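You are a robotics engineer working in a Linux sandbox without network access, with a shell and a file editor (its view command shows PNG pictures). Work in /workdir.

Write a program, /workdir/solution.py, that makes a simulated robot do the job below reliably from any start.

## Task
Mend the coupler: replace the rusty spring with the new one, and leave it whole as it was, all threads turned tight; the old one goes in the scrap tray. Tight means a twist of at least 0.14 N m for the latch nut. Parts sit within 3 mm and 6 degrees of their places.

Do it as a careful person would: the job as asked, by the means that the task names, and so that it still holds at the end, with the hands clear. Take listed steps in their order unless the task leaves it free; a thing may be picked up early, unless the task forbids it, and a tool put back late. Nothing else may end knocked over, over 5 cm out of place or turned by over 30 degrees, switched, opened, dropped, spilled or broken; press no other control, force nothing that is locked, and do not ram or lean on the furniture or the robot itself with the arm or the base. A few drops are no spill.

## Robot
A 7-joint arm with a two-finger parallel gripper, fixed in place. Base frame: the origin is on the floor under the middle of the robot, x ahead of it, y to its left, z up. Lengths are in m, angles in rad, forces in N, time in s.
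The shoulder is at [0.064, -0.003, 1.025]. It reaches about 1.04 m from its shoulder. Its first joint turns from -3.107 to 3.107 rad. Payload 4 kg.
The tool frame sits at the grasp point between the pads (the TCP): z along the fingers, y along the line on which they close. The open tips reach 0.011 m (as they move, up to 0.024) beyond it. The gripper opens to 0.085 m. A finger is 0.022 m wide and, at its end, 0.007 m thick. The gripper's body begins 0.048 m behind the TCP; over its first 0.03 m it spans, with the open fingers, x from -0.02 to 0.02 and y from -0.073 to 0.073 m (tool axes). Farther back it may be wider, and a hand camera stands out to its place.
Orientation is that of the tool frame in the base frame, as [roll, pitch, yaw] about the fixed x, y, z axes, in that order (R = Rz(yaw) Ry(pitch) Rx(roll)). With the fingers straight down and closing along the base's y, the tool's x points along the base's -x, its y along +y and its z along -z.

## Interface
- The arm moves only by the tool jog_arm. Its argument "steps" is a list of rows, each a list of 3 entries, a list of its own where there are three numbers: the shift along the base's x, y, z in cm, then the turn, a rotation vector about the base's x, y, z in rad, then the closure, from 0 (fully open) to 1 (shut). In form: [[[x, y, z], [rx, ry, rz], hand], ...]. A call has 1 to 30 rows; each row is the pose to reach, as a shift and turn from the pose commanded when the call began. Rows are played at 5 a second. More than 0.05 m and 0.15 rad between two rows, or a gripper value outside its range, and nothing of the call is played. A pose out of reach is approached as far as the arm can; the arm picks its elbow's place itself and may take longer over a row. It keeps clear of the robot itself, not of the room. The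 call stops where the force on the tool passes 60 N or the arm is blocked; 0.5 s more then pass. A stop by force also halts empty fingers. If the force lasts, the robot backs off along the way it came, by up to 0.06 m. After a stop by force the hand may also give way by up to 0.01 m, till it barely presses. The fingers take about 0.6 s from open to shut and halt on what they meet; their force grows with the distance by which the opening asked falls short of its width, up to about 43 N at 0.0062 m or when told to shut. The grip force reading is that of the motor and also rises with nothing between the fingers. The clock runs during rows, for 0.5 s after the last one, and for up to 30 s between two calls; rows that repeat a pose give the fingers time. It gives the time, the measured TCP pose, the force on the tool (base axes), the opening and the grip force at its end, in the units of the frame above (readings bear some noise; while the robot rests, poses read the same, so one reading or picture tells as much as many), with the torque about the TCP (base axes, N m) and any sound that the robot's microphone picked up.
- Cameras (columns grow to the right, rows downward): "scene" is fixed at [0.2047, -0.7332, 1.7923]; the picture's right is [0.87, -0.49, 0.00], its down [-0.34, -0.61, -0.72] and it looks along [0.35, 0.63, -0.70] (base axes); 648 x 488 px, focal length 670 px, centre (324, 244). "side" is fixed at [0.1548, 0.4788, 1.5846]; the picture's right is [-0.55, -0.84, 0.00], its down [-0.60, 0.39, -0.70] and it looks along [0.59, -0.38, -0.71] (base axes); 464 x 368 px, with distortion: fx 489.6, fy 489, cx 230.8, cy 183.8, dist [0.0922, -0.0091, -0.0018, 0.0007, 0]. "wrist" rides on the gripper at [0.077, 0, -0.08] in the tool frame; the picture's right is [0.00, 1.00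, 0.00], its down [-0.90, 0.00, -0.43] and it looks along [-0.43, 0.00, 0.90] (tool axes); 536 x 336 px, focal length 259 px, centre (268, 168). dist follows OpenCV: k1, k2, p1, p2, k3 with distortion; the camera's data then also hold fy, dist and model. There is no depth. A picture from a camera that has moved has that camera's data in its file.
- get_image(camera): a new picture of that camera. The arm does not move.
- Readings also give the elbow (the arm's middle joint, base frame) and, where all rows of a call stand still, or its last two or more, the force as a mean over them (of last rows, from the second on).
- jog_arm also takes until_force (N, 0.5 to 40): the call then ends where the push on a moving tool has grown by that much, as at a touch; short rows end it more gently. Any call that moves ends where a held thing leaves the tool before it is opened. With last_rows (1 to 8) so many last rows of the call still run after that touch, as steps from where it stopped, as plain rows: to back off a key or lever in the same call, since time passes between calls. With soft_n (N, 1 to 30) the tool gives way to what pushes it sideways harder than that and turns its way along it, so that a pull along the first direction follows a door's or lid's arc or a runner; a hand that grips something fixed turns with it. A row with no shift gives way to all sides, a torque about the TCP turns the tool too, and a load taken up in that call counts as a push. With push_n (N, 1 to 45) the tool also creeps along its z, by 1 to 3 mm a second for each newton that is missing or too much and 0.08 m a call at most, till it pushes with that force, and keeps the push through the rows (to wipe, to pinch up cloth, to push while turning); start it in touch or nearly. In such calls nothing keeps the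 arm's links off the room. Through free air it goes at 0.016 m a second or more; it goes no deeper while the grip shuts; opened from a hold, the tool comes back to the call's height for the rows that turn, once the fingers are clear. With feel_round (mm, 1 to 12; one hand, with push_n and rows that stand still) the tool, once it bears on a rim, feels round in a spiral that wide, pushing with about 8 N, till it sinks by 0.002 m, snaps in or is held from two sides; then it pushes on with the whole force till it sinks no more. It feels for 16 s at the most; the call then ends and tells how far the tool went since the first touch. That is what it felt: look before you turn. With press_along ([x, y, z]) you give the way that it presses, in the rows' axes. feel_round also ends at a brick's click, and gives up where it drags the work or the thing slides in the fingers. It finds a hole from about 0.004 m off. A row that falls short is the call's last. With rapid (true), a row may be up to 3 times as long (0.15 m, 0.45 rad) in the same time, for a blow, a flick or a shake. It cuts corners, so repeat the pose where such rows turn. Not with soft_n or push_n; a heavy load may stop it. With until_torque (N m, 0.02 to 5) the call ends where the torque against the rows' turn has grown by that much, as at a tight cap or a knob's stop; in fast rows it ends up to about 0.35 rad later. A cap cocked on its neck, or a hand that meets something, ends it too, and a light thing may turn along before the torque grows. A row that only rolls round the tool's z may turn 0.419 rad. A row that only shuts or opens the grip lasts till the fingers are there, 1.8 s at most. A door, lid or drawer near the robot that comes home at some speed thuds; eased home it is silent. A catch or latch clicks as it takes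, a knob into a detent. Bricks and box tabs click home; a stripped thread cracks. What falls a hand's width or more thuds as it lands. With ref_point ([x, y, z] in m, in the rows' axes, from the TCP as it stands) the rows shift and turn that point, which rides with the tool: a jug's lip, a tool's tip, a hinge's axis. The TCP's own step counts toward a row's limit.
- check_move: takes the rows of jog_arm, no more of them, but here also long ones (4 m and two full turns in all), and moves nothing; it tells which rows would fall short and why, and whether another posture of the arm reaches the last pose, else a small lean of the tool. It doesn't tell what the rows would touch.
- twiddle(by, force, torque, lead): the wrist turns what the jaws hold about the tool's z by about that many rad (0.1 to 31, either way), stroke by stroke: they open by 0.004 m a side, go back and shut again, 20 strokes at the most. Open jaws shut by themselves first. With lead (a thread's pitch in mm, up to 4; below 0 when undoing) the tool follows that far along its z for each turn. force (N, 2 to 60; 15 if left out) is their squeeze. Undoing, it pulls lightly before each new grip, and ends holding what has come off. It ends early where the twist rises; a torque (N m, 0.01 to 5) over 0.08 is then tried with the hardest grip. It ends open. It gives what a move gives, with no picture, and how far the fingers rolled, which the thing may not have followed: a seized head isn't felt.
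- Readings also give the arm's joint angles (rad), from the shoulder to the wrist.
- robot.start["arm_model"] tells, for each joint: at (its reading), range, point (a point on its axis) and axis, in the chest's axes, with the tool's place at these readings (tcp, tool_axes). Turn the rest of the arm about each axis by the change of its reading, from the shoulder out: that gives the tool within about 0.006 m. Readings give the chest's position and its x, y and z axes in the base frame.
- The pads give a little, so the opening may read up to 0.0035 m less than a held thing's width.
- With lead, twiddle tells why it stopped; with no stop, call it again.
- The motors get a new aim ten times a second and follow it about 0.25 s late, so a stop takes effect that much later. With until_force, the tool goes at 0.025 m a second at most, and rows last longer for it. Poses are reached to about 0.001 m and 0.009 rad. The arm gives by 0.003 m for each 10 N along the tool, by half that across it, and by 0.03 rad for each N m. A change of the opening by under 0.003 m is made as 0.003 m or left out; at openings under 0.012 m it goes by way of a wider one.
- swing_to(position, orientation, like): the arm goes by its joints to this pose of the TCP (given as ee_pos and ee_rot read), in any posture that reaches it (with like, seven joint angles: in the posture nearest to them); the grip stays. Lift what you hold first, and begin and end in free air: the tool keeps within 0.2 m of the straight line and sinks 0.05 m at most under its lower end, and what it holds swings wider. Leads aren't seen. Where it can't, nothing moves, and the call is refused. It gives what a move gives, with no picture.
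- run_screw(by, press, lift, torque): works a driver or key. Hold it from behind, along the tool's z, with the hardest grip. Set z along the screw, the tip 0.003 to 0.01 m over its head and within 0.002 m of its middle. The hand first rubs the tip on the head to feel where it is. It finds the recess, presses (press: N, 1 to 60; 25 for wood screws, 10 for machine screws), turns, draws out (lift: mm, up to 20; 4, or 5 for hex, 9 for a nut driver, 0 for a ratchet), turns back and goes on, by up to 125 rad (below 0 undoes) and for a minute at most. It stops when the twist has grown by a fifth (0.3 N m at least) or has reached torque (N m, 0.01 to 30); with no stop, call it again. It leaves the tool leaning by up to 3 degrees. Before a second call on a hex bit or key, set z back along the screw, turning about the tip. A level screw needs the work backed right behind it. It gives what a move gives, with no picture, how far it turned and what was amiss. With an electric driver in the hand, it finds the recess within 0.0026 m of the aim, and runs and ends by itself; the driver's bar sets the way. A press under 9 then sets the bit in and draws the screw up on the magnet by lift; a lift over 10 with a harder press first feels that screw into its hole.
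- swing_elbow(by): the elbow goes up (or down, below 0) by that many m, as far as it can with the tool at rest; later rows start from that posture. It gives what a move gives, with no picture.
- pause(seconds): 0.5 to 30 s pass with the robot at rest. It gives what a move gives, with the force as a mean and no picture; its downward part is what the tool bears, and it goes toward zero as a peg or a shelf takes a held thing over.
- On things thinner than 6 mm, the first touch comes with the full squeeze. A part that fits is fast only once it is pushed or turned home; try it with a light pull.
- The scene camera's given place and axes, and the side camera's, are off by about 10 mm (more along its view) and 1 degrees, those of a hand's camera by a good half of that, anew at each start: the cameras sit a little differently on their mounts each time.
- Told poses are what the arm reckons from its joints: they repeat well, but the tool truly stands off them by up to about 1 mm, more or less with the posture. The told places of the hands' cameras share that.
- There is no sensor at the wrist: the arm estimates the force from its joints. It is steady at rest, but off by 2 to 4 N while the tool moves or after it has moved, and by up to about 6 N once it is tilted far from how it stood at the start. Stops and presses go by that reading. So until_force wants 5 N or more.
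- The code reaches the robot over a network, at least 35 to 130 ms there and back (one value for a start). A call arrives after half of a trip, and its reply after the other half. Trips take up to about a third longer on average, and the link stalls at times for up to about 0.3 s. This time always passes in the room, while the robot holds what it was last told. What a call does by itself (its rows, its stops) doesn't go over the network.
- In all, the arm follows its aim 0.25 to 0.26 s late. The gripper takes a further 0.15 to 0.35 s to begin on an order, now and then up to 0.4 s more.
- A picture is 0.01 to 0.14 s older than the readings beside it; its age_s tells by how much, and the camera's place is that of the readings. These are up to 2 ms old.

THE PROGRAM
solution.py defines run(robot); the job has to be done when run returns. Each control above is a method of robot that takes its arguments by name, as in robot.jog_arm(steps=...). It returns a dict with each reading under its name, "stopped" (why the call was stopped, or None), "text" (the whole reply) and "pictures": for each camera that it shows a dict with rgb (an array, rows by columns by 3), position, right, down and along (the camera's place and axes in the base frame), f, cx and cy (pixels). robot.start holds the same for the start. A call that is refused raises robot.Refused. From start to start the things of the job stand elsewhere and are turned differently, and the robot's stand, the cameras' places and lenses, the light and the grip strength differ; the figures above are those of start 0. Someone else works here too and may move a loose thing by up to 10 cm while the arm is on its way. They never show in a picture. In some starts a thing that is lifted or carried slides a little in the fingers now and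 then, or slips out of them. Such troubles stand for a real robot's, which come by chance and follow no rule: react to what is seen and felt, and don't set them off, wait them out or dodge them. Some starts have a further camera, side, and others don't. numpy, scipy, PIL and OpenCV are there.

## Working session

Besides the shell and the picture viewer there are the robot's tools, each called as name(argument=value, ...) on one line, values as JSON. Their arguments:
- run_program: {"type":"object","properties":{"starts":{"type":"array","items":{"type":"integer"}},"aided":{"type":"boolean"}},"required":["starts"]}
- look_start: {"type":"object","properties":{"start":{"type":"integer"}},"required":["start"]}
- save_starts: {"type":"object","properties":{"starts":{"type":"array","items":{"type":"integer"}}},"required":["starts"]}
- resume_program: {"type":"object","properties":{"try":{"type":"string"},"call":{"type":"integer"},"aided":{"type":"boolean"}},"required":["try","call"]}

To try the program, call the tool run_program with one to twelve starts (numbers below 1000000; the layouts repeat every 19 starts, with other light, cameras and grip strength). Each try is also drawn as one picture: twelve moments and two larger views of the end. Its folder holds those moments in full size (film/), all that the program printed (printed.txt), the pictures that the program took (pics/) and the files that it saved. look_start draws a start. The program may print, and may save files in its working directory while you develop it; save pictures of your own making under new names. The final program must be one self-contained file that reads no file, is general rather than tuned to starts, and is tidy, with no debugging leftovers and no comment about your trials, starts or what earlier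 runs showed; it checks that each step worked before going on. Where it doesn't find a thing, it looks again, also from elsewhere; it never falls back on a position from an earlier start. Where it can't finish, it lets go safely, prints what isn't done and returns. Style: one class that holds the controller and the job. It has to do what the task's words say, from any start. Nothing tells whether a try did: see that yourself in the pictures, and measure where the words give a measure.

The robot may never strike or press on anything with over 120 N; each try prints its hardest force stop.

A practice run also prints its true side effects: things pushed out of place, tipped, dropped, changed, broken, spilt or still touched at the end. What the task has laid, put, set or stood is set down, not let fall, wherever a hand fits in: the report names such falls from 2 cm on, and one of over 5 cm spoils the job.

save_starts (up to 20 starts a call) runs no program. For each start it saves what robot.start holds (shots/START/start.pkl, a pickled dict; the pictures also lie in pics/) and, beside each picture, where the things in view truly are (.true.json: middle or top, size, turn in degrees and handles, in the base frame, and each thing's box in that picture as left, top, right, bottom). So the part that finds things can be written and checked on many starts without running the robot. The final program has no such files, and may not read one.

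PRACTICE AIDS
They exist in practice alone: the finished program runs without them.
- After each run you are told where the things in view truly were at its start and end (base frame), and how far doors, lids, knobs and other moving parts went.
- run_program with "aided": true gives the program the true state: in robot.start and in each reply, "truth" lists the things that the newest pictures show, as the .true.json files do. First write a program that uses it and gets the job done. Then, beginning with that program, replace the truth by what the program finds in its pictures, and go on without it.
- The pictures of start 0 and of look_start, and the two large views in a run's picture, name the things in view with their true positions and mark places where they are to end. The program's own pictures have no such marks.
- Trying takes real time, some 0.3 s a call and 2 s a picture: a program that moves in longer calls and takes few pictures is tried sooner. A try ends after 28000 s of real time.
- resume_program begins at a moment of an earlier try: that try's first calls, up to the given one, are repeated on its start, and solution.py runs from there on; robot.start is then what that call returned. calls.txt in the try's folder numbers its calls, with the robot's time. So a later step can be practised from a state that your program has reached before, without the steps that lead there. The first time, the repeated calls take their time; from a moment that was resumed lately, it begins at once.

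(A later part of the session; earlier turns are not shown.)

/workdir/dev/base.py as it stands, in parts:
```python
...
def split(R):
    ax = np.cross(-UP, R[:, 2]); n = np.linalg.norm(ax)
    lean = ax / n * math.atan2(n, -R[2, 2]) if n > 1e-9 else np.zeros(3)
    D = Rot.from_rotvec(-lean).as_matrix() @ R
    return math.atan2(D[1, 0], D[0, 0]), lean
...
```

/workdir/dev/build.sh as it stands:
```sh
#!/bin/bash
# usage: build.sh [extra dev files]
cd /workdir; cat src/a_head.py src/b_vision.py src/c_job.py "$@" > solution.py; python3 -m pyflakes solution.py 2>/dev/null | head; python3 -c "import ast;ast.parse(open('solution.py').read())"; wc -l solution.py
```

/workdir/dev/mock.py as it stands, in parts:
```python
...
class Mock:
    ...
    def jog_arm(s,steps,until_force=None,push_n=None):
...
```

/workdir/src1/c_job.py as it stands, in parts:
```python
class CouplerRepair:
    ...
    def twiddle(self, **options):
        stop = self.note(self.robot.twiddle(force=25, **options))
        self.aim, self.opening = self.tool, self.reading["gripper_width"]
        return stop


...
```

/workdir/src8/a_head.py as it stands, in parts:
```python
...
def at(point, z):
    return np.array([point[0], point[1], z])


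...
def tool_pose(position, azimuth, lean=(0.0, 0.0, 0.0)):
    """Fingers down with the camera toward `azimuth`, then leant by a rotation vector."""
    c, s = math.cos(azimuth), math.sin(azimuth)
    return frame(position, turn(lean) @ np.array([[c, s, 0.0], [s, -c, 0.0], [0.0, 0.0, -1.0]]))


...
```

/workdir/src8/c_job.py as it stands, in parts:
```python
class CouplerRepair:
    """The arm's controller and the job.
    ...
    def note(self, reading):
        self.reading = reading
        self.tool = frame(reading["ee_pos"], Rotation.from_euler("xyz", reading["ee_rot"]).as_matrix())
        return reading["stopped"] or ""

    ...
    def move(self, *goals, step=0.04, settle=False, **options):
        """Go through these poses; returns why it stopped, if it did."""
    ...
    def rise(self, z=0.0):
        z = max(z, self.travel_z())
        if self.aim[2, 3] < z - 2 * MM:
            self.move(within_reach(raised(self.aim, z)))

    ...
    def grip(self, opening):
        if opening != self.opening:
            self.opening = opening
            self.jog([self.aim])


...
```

```bash
cd /workdir && cat > dev/e11.py <<'EOF'


def run(robot):
    j = CouplerRepair(robot); j.opening = robot.start['gripper_width']
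    xy = j.tool[:3, 3].copy()
    def nut():
        T = {x['name']: x for x in robot.get_image(camera='wrist').get('truth') or []}
        return [(T[n]['yaw'] if n in T else None) for n in ('latch nut', 'latch washer', 'ball clamp', 'ball coupler')], T['latch nut']['centre'][2]
    j.grip(0.032)
    j.move(tool_pose(at(xy, 0.90), math.radians(126)), settle=True)
    j.move(tool_pose(at(xy, 0.868), math.radians(126)), step=0.005, settle=True)
    print('start', nut())
    for k, tq in enumerate((0.2, 0.3, 0.3, 0.4, 0.5, 0.6, 0.8, 1.0, 1.4, 2.0)):
        r = robot.twiddle(by=2, force=25, torque=tq, lead=1.5)
        snd = [l for l in r['text'].split('\n') if 'sound' in l.lower() or 'hear' in l.lower()]
        print(tq, 'rolled', r.get('fingers rolled'), (r['stopped'] or '')[:200 if k == 0 else 60], snd, nut())
        if k == 0: print(r['text'].split('chest axes')[1][60:])
    j.note(robot.pause(seconds=0.5)); j.aim = j.tool; j.opening = j.reading['gripper_width']; j.grip(0.036); j.rise(0.95)
EOF
dev/build.sh dev/e11.py
```

```text
1977 solution.py
```

resume_program(try="037_start212", call=123, aided=true)

```text
start 212: the program ran to its end; ended at 772 s after 28 calls; force stops 0; side effects: none; picture: runs/039_start212/film.png
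truly, at the start (base frame, m): ball coupler middle [0.451, 0.527, 0.798], turned 140.0 degrees; new spring middle [0.598, 0.324, 0.761], turned 140.0 degrees; ball clamp middle [0.474, 0.508, 0.83], turned 140.0 degrees; latch washer middle [0.466, 0.514, 0.837], turned 140.0 degrees; latch nut middle [0.466, 0.514, 0.846], turned 140.0 degrees; rusty spring middle [0.466, 0.514, 0.807], turned 140.0 degrees; scrap top [0.258, 0.724, 0.744], turned 134.0 degrees; coupler leaflet middle [0.306, 0.353, 0.873], turned 134.0 degrees
truly, at the end (base frame, m): ball coupler middle [0.451, 0.527, 0.798], turned 140.0 degrees; new spring middle [0.467, 0.514, 0.807], turned 139.0 degrees; ball clamp middle [0.474, 0.508, 0.83], turned 136.0 degrees; latch washer middle [0.466, 0.514, 0.837], turned 135.0 degrees; latch nut middle [0.466, 0.514, 0.846], turned 91.0 degrees; rusty spring middle [0.248, 0.687, 0.761], turned 140.0 degrees; scrap top [0.258, 0.724, 0.744], turned 134.0 degrees; coupler leaflet middle [0.306, 0.353, 0.873], turned 134.0 degrees; latch parts tray middle [0.642, 0.346, 0.746], turned 140.0 degrees; scrap tray middle [0.258, 0.724, 0.754], turned 134.0 degrees; leg eye middle [0.566, 0.821, 0.752], turned 130.0 degrees; blue bullet plug middle [0.712, 0.24, 0.746], turned -45.0 degrees; blue bullet plug middle [0.735, 0.217, 0.746], turned -45.0 degrees
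start ([96.0, 139.0, 139.0, 140.0], 0.846)
0.2 rolled 0.035 the twist at the wrist rose to the torque asked for [] ([96.0, 139.0, 139.0, 140.0], 0.846)
s rolled: 0.035
strokes: 2
stopped: the twist at the wrist rose to the torque asked for
0.3 rolled 0.017 the twist at the wrist rose to the torque asked for [] ([95.0, 139.0, 139.0, 140.0], 0.846)
0.3 rolled 0.035 the twist at the wrist rose to the torque asked for [] ([95.0, 138.0, 138.0, 140.0], 0.846)
0.4 rolled 2.007  [] ([94.0, 138.0, 138.0, 140.0], 0.846)
0.5 rolled 2.007  [] ([93.0, 137.0, 138.0, 140.0], 0.846)
0.6 rolled 2.007  [] ([93.0, 137.0, 137.0, 140.0], 0.846)
0.8 rolled 2.007  [] ([92.0, 137.0, 137.0, 140.0], 0.846)
1.0 rolled 2.007  [] ([92.0, 136.0, 137.0, 140.0], 0.846)
1.4 rolled 2.007  [] ([91.0, 136.0, 136.0, 140.0], 0.846)
2.0 rolled 2.007  [] ([91.0, 135.0, 136.0, 140.0], 0.846)
```

```bash
cd /workdir && dev/build.sh; cmp solution.py dev/final_036.py && echo restored; for r in runs/03[167]_start*; do echo -n "${r#runs/}: "; awk '{if($4=="twiddle") printf "%.0f ", $2-t; t=$2}' $r/calls.txt; echo; done; python3 - <<'EOF'
import glob,re,numpy as np,collections
F=collections.defaultdict(list); Z=collections.defaultdict(list)
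for f in glob.glob('/workdir/runs/*/log.txt'):
    s=int(f.split('start')[1].split('/')[0].split('_')[0]); t=open(f).read()
    F[s]+=[float(x) for x in re.findall(r'w 3[78]\.\d/([\d.]+)N',t) if float(x)>10]
    for l in t.split('\n'):
        if 'turn_nut<fasten' in l or ('turn_nut' in l and 'torque' in l):
            m=re.search(r'q \S+ \S+ \S+ \S+ (\S+) ?(.{0,30})',l)
            if m and m[1][0] in '-0123456789': Z[f.split('/')[-2]].append(m[1]+('T' if 'twist' in m[2] else ''))
print({s:float(np.median(v)) for s,v in sorted(F.items()) if v})
for k in sorted(Z): print(k,*Z[k])
EOF
```

```text
1959 solution.py
restored
031_start120: 72 69 67 65 72 38 
031_start122: 70 69 67 64 72 38 
031_start123: 72 69 67 39 16 65 72 39 
031_start124: 70 69 67 27 65 72 38 
036_start201: 62 69 70 19 20 65 60 51 
036_start202: 70 70 67 27 65 59 51 
036_start203: 70 70 67 21 64 72 39 
036_start204: 72 69 67 28 64 72 38 
037_start205: 70 69 68 66 73 38 
037_start206: 62 69 69 19 64 59 52 
037_start207: 64 69 69 19 28 65 72 39 
037_start208: 70 69 66 28 65 72 39 
037_start209: 70 69 67 12 60 72 53 
037_start210: 62 69 69 19 65 72 38 
037_start211: 71 70 67 64 71 41 
037_start212: 78 71 67 64 59 52 
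{2: 22.9, 3: 29.0, 19: 37.8, 25: 28.75, 26: 26.9, 27: 40.8, 28: 33.8, 29: 39.8, 30: 38.8, 31: 41.650000000000006, 32: 24.8, 35: 23.9, 36: 38.8, 37: 27.55, 38: 35.650000000000006, 44: 23.9, 58: 25.8, 66: 43.7, 99: 33.7, 102: 43.55, 105: 39.6, 108: 32.6, 109: 41.9, 111: 23.0, 112: 34.8, 113: 41.8}
013_start3 17.104 15.708 5.166T
013_start38 13.614 15.708 8.308T
024_start2 16.755 15.533 5.62T
024_start44 17.279 15.708 4.712T
026_start105 17.628 15.708 4.276T
026_start108 16.93 15.708 5.603T
026_start109 16.93 15.533 5.603T
026_start99 17.802 12.566 7.4T
```

```bash
cd /workdir && grep -H "^TIGHT_TORQUE\|torque=" runs/013_start3/solution.py runs/024_start2/solution.py runs/024_start44/solution.py runs/026_start99/solution.py | cut -c1-200; cat > dev/e12.py <<'EOF'


def run(robot):
    j = CouplerRepair(robot); j.opening = robot.start['gripper_width']
    xy = j.tool[:3, 3].copy()
    def nut():
        T = {x['name']: x for x in robot.get_image(camera='wrist').get('truth') or []}
        return [(T[n]['yaw'] if n in T else None) for n in ('latch nut', 'ball clamp', 'ball coupler')]
    j.grip(0.032)
    j.move(tool_pose(at(xy, 0.90), math.radians(126)), settle=True)
    j.move(tool_pose(at(xy, 0.868), math.radians(126)), step=0.005, settle=True)
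    j.grip(0); print('grip', j.reading['finger_force'], j.reading['gripper_width'], nut())
    zero = robot.pause(seconds=1)['ft_torque'][2]; out = []
    for k in range(10):
        r = robot.jog_arm(steps=[[[0, 0, 0], [0, 0, -0.05], 1.0]])
        out.append('%.2f/%.1f/%s' % (r['ft_torque'][2] - zero, r['gripper_width'] * 1000, nut()[0]))
    print(*out)
    j.note(robot.pause(seconds=0.5)); j.aim = j.tool; j.grip(0.032)
    j.move(tool_pose(at(xy, 0.868), math.radians(nut()[0] + 30)), settle=True)
    for tq in (0.3, 0.32, 0.34, 0.36, 0.38):
        r = robot.twiddle(by=1, force=25, torque=tq, lead=1.5)
        print(tq, 'rolled', r.get('fingers rolled'), (r['stopped'] or '')[:60], nut())
    j.note(robot.pause(seconds=0.5)); j.aim = j.tool; j.opening = j.reading['gripper_width']; j.grip(0.036); j.rise(0.95)
EOF
dev/build.sh dev/e12.py
```

```text
runs/013_start3/solution.py:TIGHT_TORQUE = 0.3
runs/013_start3/solution.py:        tight = "torque" in self.turn_nut(0.0, 3 * MM, "torque", by=31, lead=PITCH_MM, torque=TIGHT_TORQUE)
runs/024_start2/solution.py:TIGHT_TORQUE = 0.3
runs/024_start2/solution.py:        tight = "torque" in self.turn_nut(0.0, 3 * MM, "torque", by=31, lead=PITCH_MM, torque=TIGHT_TORQUE)
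runs/024_start44/solution.py:TIGHT_TORQUE = 0.3
runs/024_start44/solution.py:        tight = "torque" in self.turn_nut(0.0, 3 * MM, "torque", by=31, lead=PITCH_MM, torque=TIGHT_TORQUE)
runs/026_start99/solution.py:TIGHT_TORQUE = 0.3
runs/026_start99/solution.py:        tight = "torque" in self.turn_nut(0.0, 3.5 * MM, "torque", by=31, lead=PITCH_MM, torque=TIGHT_TORQUE)
1982 solution.py
```

resume_program(try="037_start212", call=123, aided=true)

```text
start 212: the program ran to its end; ended at 664 s after 44 calls; force stops 0; side effects: none; picture: runs/040_start212/film.png
truly, at the start (base frame, m): ball coupler middle [0.451, 0.527, 0.798], turned 140.0 degrees; new spring middle [0.598, 0.324, 0.761], turned 140.0 degrees; ball clamp middle [0.474, 0.508, 0.83], turned 140.0 degrees; latch washer middle [0.466, 0.514, 0.837], turned 140.0 degrees; latch nut middle [0.466, 0.514, 0.846], turned 140.0 degrees; rusty spring middle [0.466, 0.514, 0.807], turned 140.0 degrees; scrap top [0.258, 0.724, 0.744], turned 134.0 degrees; coupler leaflet middle [0.306, 0.353, 0.873], turned 134.0 degrees
truly, at the end (base frame, m): ball coupler middle [0.451, 0.527, 0.798], turned 140.0 degrees; new spring middle [0.467, 0.514, 0.807], turned 139.0 degrees; ball clamp middle [0.474, 0.508, 0.83], turned 136.0 degrees; latch washer middle [0.466, 0.514, 0.837], turned 136.0 degrees; latch nut middle [0.466, 0.514, 0.846], turned 91.0 degrees; rusty spring middle [0.248, 0.687, 0.761], turned 140.0 degrees; scrap top [0.258, 0.724, 0.744], turned 134.0 degrees; coupler leaflet middle [0.306, 0.353, 0.873], turned 134.0 degrees; latch parts tray middle [0.642, 0.346, 0.746], turned 140.0 degrees; scrap tray middle [0.258, 0.724, 0.754], turned 134.0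 degrees; leg eye middle [0.566, 0.821, 0.752], turned 130.0 degrees; blue bullet plug middle [0.712, 0.24, 0.746], turned -45.0 degrees; blue bullet plug middle [0.735, 0.217, 0.746], turned -45.0 degrees
grip 29.5 0.0189 [96.0, 139.0, 140.0]
0.34/19.2/96.0 0.22/19.5/95.0 0.35/19.8/95.0 0.27/20.5/94.0 0.28/20.8/94.0 0.23/21.1/94.0 0.11/21.1/93.0 0.14/21.8/93.0 0.14/21.8/93.0 0.14/22.1/93.0
0.3 rolled 0.017 the twist at the wrist rose to the torque asked for [93.0, 137.0, 140.0]
0.32 rolled 0.995  [92.0, 137.0, 140.0]
0.34 rolled 0.035 the twist at the wrist rose to the torque asked for [92.0, 137.0, 140.0]
0.36 rolled 0.995  [91.0, 137.0, 140.0]
0.38 rolled 0.035 the twist at the wrist rose to the torque asked for [91.0, 136.0, 140.0]
```

```bash
cd /workdir && dev/build.sh && cmp solution.py dev/final_036.py && echo restored
```

```text
1959 solution.py
restored
```

run_program(starts=[213,214,215,216,217,218,219,228])

```text
start 213: the program ran to its end; ended at 620 s after 126 calls; force stops 0; side effects: none; picture: runs/041_start213/film.png
truly, at the start (base frame, m): ball coupler middle [0.644, -0.254, 0.798], turned 102.0 degrees; new spring middle [0.588, -0.485, 0.761], turned 94.0 degrees; ball clamp middle [0.65, -0.283, 0.83], turned 102.0 degrees; latch washer middle [0.649, -0.274, 0.837], turned 102.0 degrees; latch nut middle [0.648, -0.274, 0.846], turned 102.0 degrees; rusty spring middle [0.648, -0.274, 0.807], turned 102.0 degrees; scrap top [0.671, 0.027, 0.744], turned 100.0 degrees; brown test lead middle [0.496, 0.165, 0.742]; green test lead middle [0.496, 0.22, 0.742]; brown bullet plug middle [0.623, 0.149, 0.746], turned -90.0 degrees; brown bullet plug middle [0.623, 0.181, 0.746], turned -90.0 degrees; green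 bullet plug middle [0.623, 0.204, 0.746], turned -90.0 degrees; green bullet plug middle [0.623, 0.236, 0.746], turned -90.0 degrees; scrap tray middle [0.671, 0.027, 0.754], turned 100.0 degrees; coupler leaflet middle [0.389, -0.25, 0.873], turned 90.0 degrees
truly, at the end (base frame, m): ball coupler middle [0.644, -0.254, 0.798], turned 102.0 degrees; new spring middle [0.648, -0.273, 0.807], turned 94.0 degrees; ball clamp middle [0.651, -0.283, 0.83], turned 100.0 degrees; latch washer middle [0.649, -0.274, 0.837], turned 99.0 degrees; latch nut middle [0.649, -0.274, 0.846], turned 60.0 degrees; rusty spring middle [0.672, 0.025, 0.761], turned 102.0 degrees; scrap top [0.671, 0.027, 0.744], turned 100.0 degrees; coupler leaflet middle [0.389, -0.25, 0.873], turned 90.0 degrees; latch parts tray middle [0.634, -0.502, 0.746], turned 94.0 degrees; scrap tray middle [0.671, 0.027, 0.754], turned 100.0 degrees; leg eye middle [0.93, -0.12, 0.752], turned 85.0 degrees; blue bullet plug middle [0.623, -0.634, 0.746], turned -90.0 degrees
The coupler is mended and the rusty spring is in the scrap tray.

start 214: the program ran to its end; ended at 606 s after 127 calls; force stops 0; side effects: none; picture: runs/041_start214/film.png
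truly, at the start (base frame, m): ball coupler middle [0.59, 0.41, 0.798], turned 140.0 degrees; new spring middle [0.703, 0.211, 0.761], turned 132.0 degrees; ball clamp middle [0.613, 0.391, 0.83], turned 140.0 degrees; latch washer middle [0.605, 0.397, 0.837], turned 140.0 degrees; latch nut middle [0.605, 0.397, 0.846], turned 140.0 degrees; rusty spring middle [0.605, 0.397, 0.807], turned 140.0 degrees; scrap top [0.401, 0.584, 0.744], turned 141.0 degrees; coupler leaflet middle [0.439, 0.196, 0.873], turned 135.0 degrees
truly, at the end (base frame, m): ball coupler middle [0.59, 0.41, 0.798], turned 140.0 degrees; new spring middle [0.605, 0.398, 0.807], turned 132.0 degrees; ball clamp middle [0.612, 0.391, 0.83], turned 139.0 degrees; latch washer middle [0.605, 0.397, 0.837], turned 139.0 degrees; latch nut middle [0.605, 0.397, 0.846], turned 95.0 degrees; rusty spring middle [0.402, 0.583, 0.761], turned 140.0 degrees; scrap top [0.401, 0.584, 0.744], turned 141.0 degrees; coupler leaflet middle [0.439, 0.196, 0.873], turned 135.0 degrees; latch parts tray middle [0.75, 0.226, 0.746], turned 132.0 degrees; scrap tray middle [0.401, 0.584, 0.754], turned 141.0 degrees; leg eye middle [0.707, 0.679, 0.752], turned 130.0 degrees
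The coupler is mended and the rusty spring is in the scrap tray.

start 215: the program ran to its end; ended at 583 s after 123 calls; force stops 0; side effects: none; picture: runs/041_start215/film.png
truly, at the start (base frame, m): ball coupler middle [0.63, -0.086, 0.798], turned 73.0 degrees; new spring middle [0.597, -0.325, 0.761], turned 86.0 degrees; ball clamp middle [0.622, -0.114, 0.83], turned 73.0 degrees; latch washer middle [0.624, -0.105, 0.837], turned 73.0 degrees; latch nut middle [0.624, -0.105, 0.846], turned 73.0 degrees; rusty spring middle [0.624, -0.105, 0.807], turned 73.0 degrees; scrap top [0.675, 0.173, 0.744], turned 92.0 degrees; coupler leaflet middle [0.401, -0.075, 0.873], turned 89.0 degrees
truly, at the end (base frame, m): ball coupler middle [0.63, -0.086, 0.798], turned 73.0 degrees; new spring middle [0.624, -0.104, 0.807], turned 85.0 degrees; ball clamp middle [0.622, -0.114, 0.83], turned 73.0 degrees; latch washer middle [0.625, -0.105, 0.837], turned 73.0 degrees; latch nut middle [0.624, -0.105, 0.846], turned 31.0 degrees; rusty spring middle [0.674, 0.172, 0.761], turned 74.0 degrees; scrap top [0.675, 0.173, 0.744], turned 92.0 degrees; coupler leaflet middle [0.401, -0.075, 0.873], turned 89.0 degrees; latch parts tray middle [0.641, -0.348, 0.746], turned 86.0 degrees; scrap tray middle [0.675, 0.173, 0.754], turned 92.0 degrees; leg eye middle [0.93, 0.03, 0.752], turned 85.0 degrees; blue bullet plug middle [0.623, -0.484, 0.746], turned -90.0 degrees
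The coupler is mended and the rusty spring is in the scrap tray.

start 216: the program ran to its end; ended at 595 s after 123 calls; force stops 0; side effects: none; picture: runs/041_start216/film.png
truly, at the start (base frame, m): ball coupler middle [0.511, -0.481, 0.798], turned 43.0 degrees; new spring middle [0.286, -0.627, 0.761], turned 59.0 degrees; ball clamp middle [0.489, -0.501, 0.83], turned 43.0 degrees; latch washer middle [0.496, -0.495, 0.837], turned 43.0 degrees; latch nut middle [0.496, -0.495, 0.846], turned 43.0 degrees; rusty spring middle [0.496, -0.495, 0.807], turned 43.0 degrees; scrap top [0.666, -0.284, 0.744], turned 41.0 degrees; coupler leaflet middle [0.308, -0.319, 0.873], turned 47.0 degrees; brown test lead middle [0.68, -0.093, 0.742]; green test lead middle [0.719, -0.054, 0.742]; scrap tray middle [0.666, -0.284, 0.754], turned 41.0 degrees; brown bullet plug middle [0.758, -0.194, 0.746], turned -135.0 degrees; brown bullet plug middle [0.781, -0.171, 0.746], turned -135.0 degrees
truly, at the end (base frame, m): ball coupler middle [0.511, -0.481, 0.798], turned 43.0 degrees; new spring middle [0.497, -0.494, 0.807], turned 59.0 degrees; ball clamp middle [0.49, -0.501, 0.83], turned 43.0 degrees; latch washer middle [0.497, -0.495, 0.837], turned 43.0 degrees; latch nut middle [0.496, -0.495, 0.846], turned -1.0 degrees; rusty spring middle [0.665, -0.285, 0.761], turned 42.0 degrees; scrap top [0.666, -0.284, 0.744], turned 41.0 degrees; coupler leaflet middle [0.308, -0.319, 0.873], turned 47.0 degrees; latch parts tray middle [0.314, -0.667, 0.746], turned 59.0 degrees; scrap tray middle [0.666, -0.284, 0.754], turned 41.0 degrees; leg eye middle [0.785, -0.601, 0.752], turned 40.0 degrees
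The coupler is mended and the rusty spring is in the scrap tray.

start 217: the program ran to its end; ended at 658 s after 159 calls; force stops 0; side effects: none; picture: runs/041_start217/film.png
truly, at the start (base frame, m): ball coupler middle [0.708, -0.048, 0.798], turned 95.0 degrees; new spring middle [0.645, -0.276, 0.761], turned 90.0 degrees; ball clamp middle [0.711, -0.077, 0.83], turned 95.0 degrees; latch washer middle [0.71, -0.068, 0.837], turned 95.0 degrees; latch nut middle [0.71, -0.068, 0.846], turned 95.0 degrees; rusty spring middle [0.71, -0.068, 0.807], turned 95.0 degrees; scrap top [0.664, 0.227, 0.744], turned 77.0 degrees; coupler leaflet middle [0.455, -0.035, 0.873], turned 90.0 degrees
truly, at the end (base frame, m): ball coupler middle [0.708, -0.048, 0.798], turned 95.0 degrees; new spring middle [0.709, -0.067, 0.807], turned -45.0 degrees; ball clamp middle [0.711, -0.076, 0.83], turned 95.0 degrees; latch washer middle [0.71, -0.067, 0.837], turned 95.0 degrees; latch nut middle [0.71, -0.068, 0.846], turned 50.0 degrees; rusty spring middle [0.664, 0.225, 0.761], turned 95.0 degrees; scrap top [0.664, 0.227, 0.744], turned 77.0 degrees; coupler leaflet middle [0.455, -0.035, 0.873], turned 90.0 degrees; latch parts tray middle [0.69, -0.297, 0.746], turned 90.0 degrees; scrap tray middle [0.664, 0.227, 0.754], turned 77.0 degrees; leg eye middle [0.98, 0.08, 0.752], turned 85.0 degrees; blue bullet plug middle [0.673, -0.434, 0.746], turned -90.0 degrees
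The coupler is mended and the rusty spring is in the scrap tray.

start 218: the program ran to its end; ended at 603 s after 134 calls; force stops 0; side effects: none; picture: runs/041_start218/film.png
truly, at the start (base frame, m): ball coupler middle [0.47, 0.496, 0.798], turned 112.0 degrees; new spring middle [0.61, 0.284, 0.761], turned 138.0 degrees; ball clamp middle [0.481, 0.469, 0.83], turned 112.0 degrees; latch washer middle [0.477, 0.478, 0.837], turned 112.0 degrees; latch nut middle [0.477, 0.478, 0.846], turned 112.0 degrees; rusty spring middle [0.477, 0.478, 0.807], turned 112.0 degrees; scrap top [0.319, 0.696, 0.744], turned 134.0 degrees; coupler leaflet middle [0.319, 0.306, 0.873], turned 132.0 degrees; tow bar swivel fork middle [-0.359, 0.402, 0.985], turned to -0.0 degrees (shut 0.0, open 90.0)
truly, at the end (base frame, m): ball coupler middle [0.47, 0.496, 0.798], turned 112.0 degrees; new spring middle [0.477, 0.479, 0.807], turned 146.0 degrees; ball clamp middle [0.481, 0.47, 0.83], turned 112.0 degrees; latch washer middle [0.477, 0.478, 0.837], turned 112.0 degrees; latch nut middle [0.477, 0.478, 0.846], turned -52.0 degrees; rusty spring middle [0.296, 0.671, 0.761], turned 112.0 degrees; scrap top [0.319, 0.696, 0.744], turned 134.0 degrees; coupler leaflet middle [0.319, 0.306, 0.873], turned 132.0 degrees; latch parts tray middle [0.655, 0.305, 0.746], turned 138.0 degrees; scrap tray middle [0.319, 0.696, 0.754], turned 134.0 degrees; leg eye middle [0.601, 0.785, 0.752], turned 130.0 degrees
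truly, parts that move: tow bar swivel fork turns from 0 (shut) to 90 (open) degrees: -0 at the start, -0 to -0 on the way, -0 at the end
The coupler is mended and the rusty spring is in the scrap tray.

start 219: the program ran to its end; ended at 624 s after 135 calls; force stops 0; side effects: none; picture: runs/041_start219/film.png
truly, at the start (base frame, m): ball coupler middle [0.389, -0.513, 0.798], turned 47.0 degrees; new spring middle [0.207, -0.644, 0.761], turned 43.0 degrees; ball clamp middle [0.369, -0.535, 0.83], turned 47.0 degrees; latch washer middle [0.376, -0.528, 0.837], turned 47.0 degrees; latch nut middle [0.376, -0.528, 0.846], turned 47.0 degrees; rusty spring middle [0.376, -0.528, 0.807], turned 47.0 degrees; scrap top [0.565, -0.324, 0.744], turned 47.0 degrees; coupler leaflet middle [0.211, -0.359, 0.873], turned 44.0 degrees
truly, at the end (base frame, m): ball coupler middle [0.389, -0.513, 0.798], turned 47.0 degrees; new spring middle [0.376, -0.527, 0.807], turned 44.0 degrees; ball clamp middle [0.37, -0.534, 0.83], turned 47.0 degrees; latch washer middle [0.376, -0.528, 0.837], turned 47.0 degrees; latch nut middle [0.376, -0.528, 0.846], turned -178.0 degrees; rusty spring middle [0.564, -0.326, 0.761], turned 47.0 degrees; scrap top [0.565, -0.324, 0.744], turned 47.0 degrees; coupler leaflet middle [0.211, -0.359, 0.873], turned 44.0 degrees; latch parts tray middle [0.223, -0.69, 0.746], turned 43.0 degrees; scrap tray middle [0.565, -0.324, 0.754], turned 47.0 degrees; leg eye middle [0.679, -0.636, 0.752], turned 40.0 degrees; blue bullet plug middle [0.098, -0.783, 0.746], turned -135.0 degrees
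The coupler is mended and the rusty spring is in the scrap tray.

start 228: the program ran to its end; ended at 669 s after 198 calls; force stops 0; side effects: none; picture: runs/041_start228/film.png
truly, at the start (base frame, m): ball coupler middle [0.675, 0.102, 0.798], turned -104.0 degrees; new spring middle [0.755, 0.335, 0.761], turned -93.0 degrees; ball clamp middle [0.682, 0.131, 0.83], turned -104.0 degrees; latch washer middle [0.68, 0.122, 0.837], turned -104.0 degrees; latch nut middle [0.68, 0.122, 0.846], turned -104.0 degrees; rusty spring middle [0.68, 0.122, 0.807], turned -104.0 degrees; scrap top [0.696, -0.165, 0.744], turned -88.0 degrees; leg eye middle [0.42, -0.03, 0.752], turned -95.0 degrees
truly, at the end (base frame, m): ball coupler middle [0.675, 0.102, 0.798], turned -104.0 degrees; new spring middle [0.68, 0.121, 0.807], turned -67.0 degrees; ball clamp middle [0.682, 0.13, 0.83], turned -104.0 degrees; latch washer middle [0.68, 0.122, 0.837], turned -102.0 degrees; latch nut middle [0.68, 0.122, 0.846], turned 33.0 degrees; rusty spring middle [0.697, -0.164, 0.761], turned -103.0 degrees; scrap top [0.696, -0.165, 0.744], turned -88.0 degrees; coupler leaflet middle [0.954, 0.1, 0.873], turned -89.0 degrees; latch parts tray middle [0.711, 0.358, 0.746], turned -93.0 degrees; scrap tray middle [0.696, -0.165, 0.754], turned -88.0 degrees; leg eye middle [0.42, -0.03, 0.752], turned -95.0 degrees; blue bullet plug middle [0.727, 0.484, 0.746], turned 90.0 degrees
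Trying again, since the clamp slipped out of the fingers.
The coupler is mended and the rusty spring is in the scrap tray.
```

```bash
cd /workdir && cmp solution.py dev/final_036.py && echo same && wc -l solution.py && ls runs | tail -30 && ls runs/041_start* | head -60
```

```text
same
1959 solution.py
034_start27
034_start30
034_start32
035_start26
035_start30
035_start32
035_start36
036_start201
036_start202
036_start203
036_start204
037_start205
037_start206
037_start207
037_start208
037_start209
037_start210
037_start211
037_start212
038_start212
039_start212
040_start212
041_start213
041_start214
041_start215
041_start216
041_start217
041_start218
041_start219
041_start228
runs/041_start213:
calls.txt
film
film.png
pics
printed.txt
solution.py

runs/041_start214:
calls.txt
film
film.png
pics
printed.txt
solution.py

runs/041_start215:
calls.txt
film
film.png
pics
printed.txt
solution.py

runs/041_start216:
calls.txt
film
film.png
pics
printed.txt
solution.py

runs/041_start217:
calls.txt
film
film.png
pics
printed.txt
solution.py

runs/041_start218:
calls.txt
film
film.png
pics
printed.txt
solution.py

runs/041_start219:
calls.txt
film
film.png
pics
printed.txt
solution.py

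runs/041_start228:
calls.txt
film
film.png
```

```bash
cd /workdir && for d in runs/036_start* runs/037_start* runs/041_start*; do cmp -s $d/solution.py solution.py && s=same || s=DIFF; echo "== $d $s: $(tr '\n' '|' < $d/printed.txt | cut -c1-400)"; done; ls runs/041_start213/pics | tail -5; ls runs/041_start213/film
python3 - <<'E'
import glob
from PIL import Image, ImageDraw
ds=sorted(glob.glob('runs/041_start*'))
W,H=536,336
sheet=Image.new('RGB',(W*3,H*3))
for i,d in enumerate(ds):
    p=sorted(glob.glob(d+'/pics/*wrist.png'))[-1]
    im=Image.open(p).convert('RGB').resize((W,H))
    ImageDraw.Draw(im).text((5,5),p,fill=(255,255,0))
    sheet.paste(im,((i%3)*W,(i//3)*H))
sheet.save('dev/ends_041.png')
E
```

```text
== runs/036_start201 same: The coupler is mended and the rusty spring is in the scrap tray.|
== runs/036_start202 same: Trying again, since the nut slipped out of the fingers.|Trying again, since the arm was held up (out of reach).|The coupler is mended and the rusty spring is in the scrap tray.|
== runs/036_start203 same: The coupler is mended and the rusty spring is in the scrap tray.|
== runs/036_start204 same: The coupler is mended and the rusty spring is in the scrap tray.|
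== runs/037_start205 same: The coupler is mended and the rusty spring is in the scrap tray.|
== runs/037_start206 same: The coupler is mended and the rusty spring is in the scrap tray.|
== runs/037_start207 same: The coupler is mended and the rusty spring is in the scrap tray.|
== runs/037_start208 same: The coupler is mended and the rusty spring is in the scrap tray.|
== runs/037_start209 same: Trying again, since the clamp slipped out of the fingers.|Trying again, since the new spring slipped out of the fingers.|The coupler is mended and the rusty spring is in the scrap tray.|
== runs/037_start210 same: The coupler is mended and the rusty spring is in the scrap tray.|
== runs/037_start211 same: The coupler is mended and the rusty spring is in the scrap tray.|
== runs/037_start212 same: The coupler is mended and the rusty spring is in the scrap tray.|
== runs/041_start213 same: The coupler is mended and the rusty spring is in the scrap tray.|
== runs/041_start214 same: The coupler is mended and the rusty spring is in the scrap tray.|
== runs/041_start215 same: The coupler is mended and the rusty spring is in the scrap tray.|
== runs/041_start216 same: The coupler is mended and the rusty spring is in the scrap tray.|
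== runs/041_start217 same: The coupler is mended and the rusty spring is in the scrap tray.|
== runs/041_start218 same: The coupler is mended and the rusty spring is in the scrap tray.|
== runs/041_start219 same: The coupler is mended and the rusty spring is in the scrap tray.|
== runs/041_start228 same: Trying again, since the clamp slipped out of the fingers.|The coupler is mended and the rusty spring is in the scrap tray.|
119_wrist.png
127_wrist.json
127_wrist.png
144_wrist.json
144_wrist.png
00_0s.png
01_9s.png
02_23s.png
03_39s.png
04_185s.png
05_267s.png
06_283s.png
07_319s.png
08_358s.png
09_460s.png
10_585s.png
11_620s.png
```

View /workdir/dev/ends_041.png

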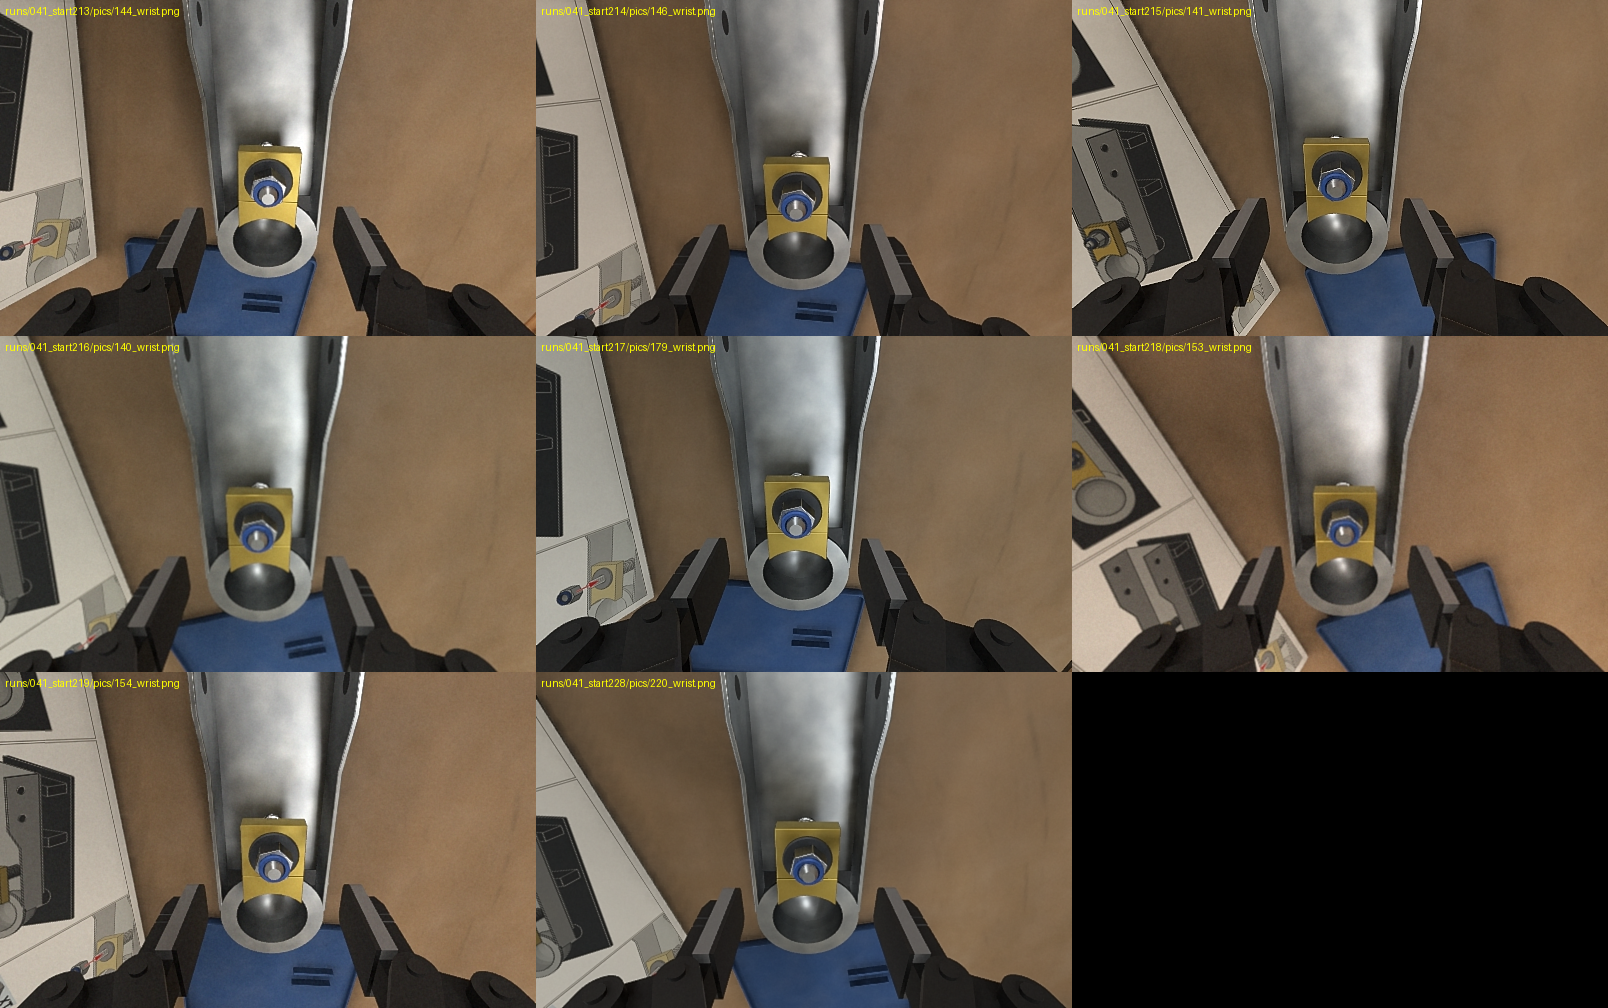

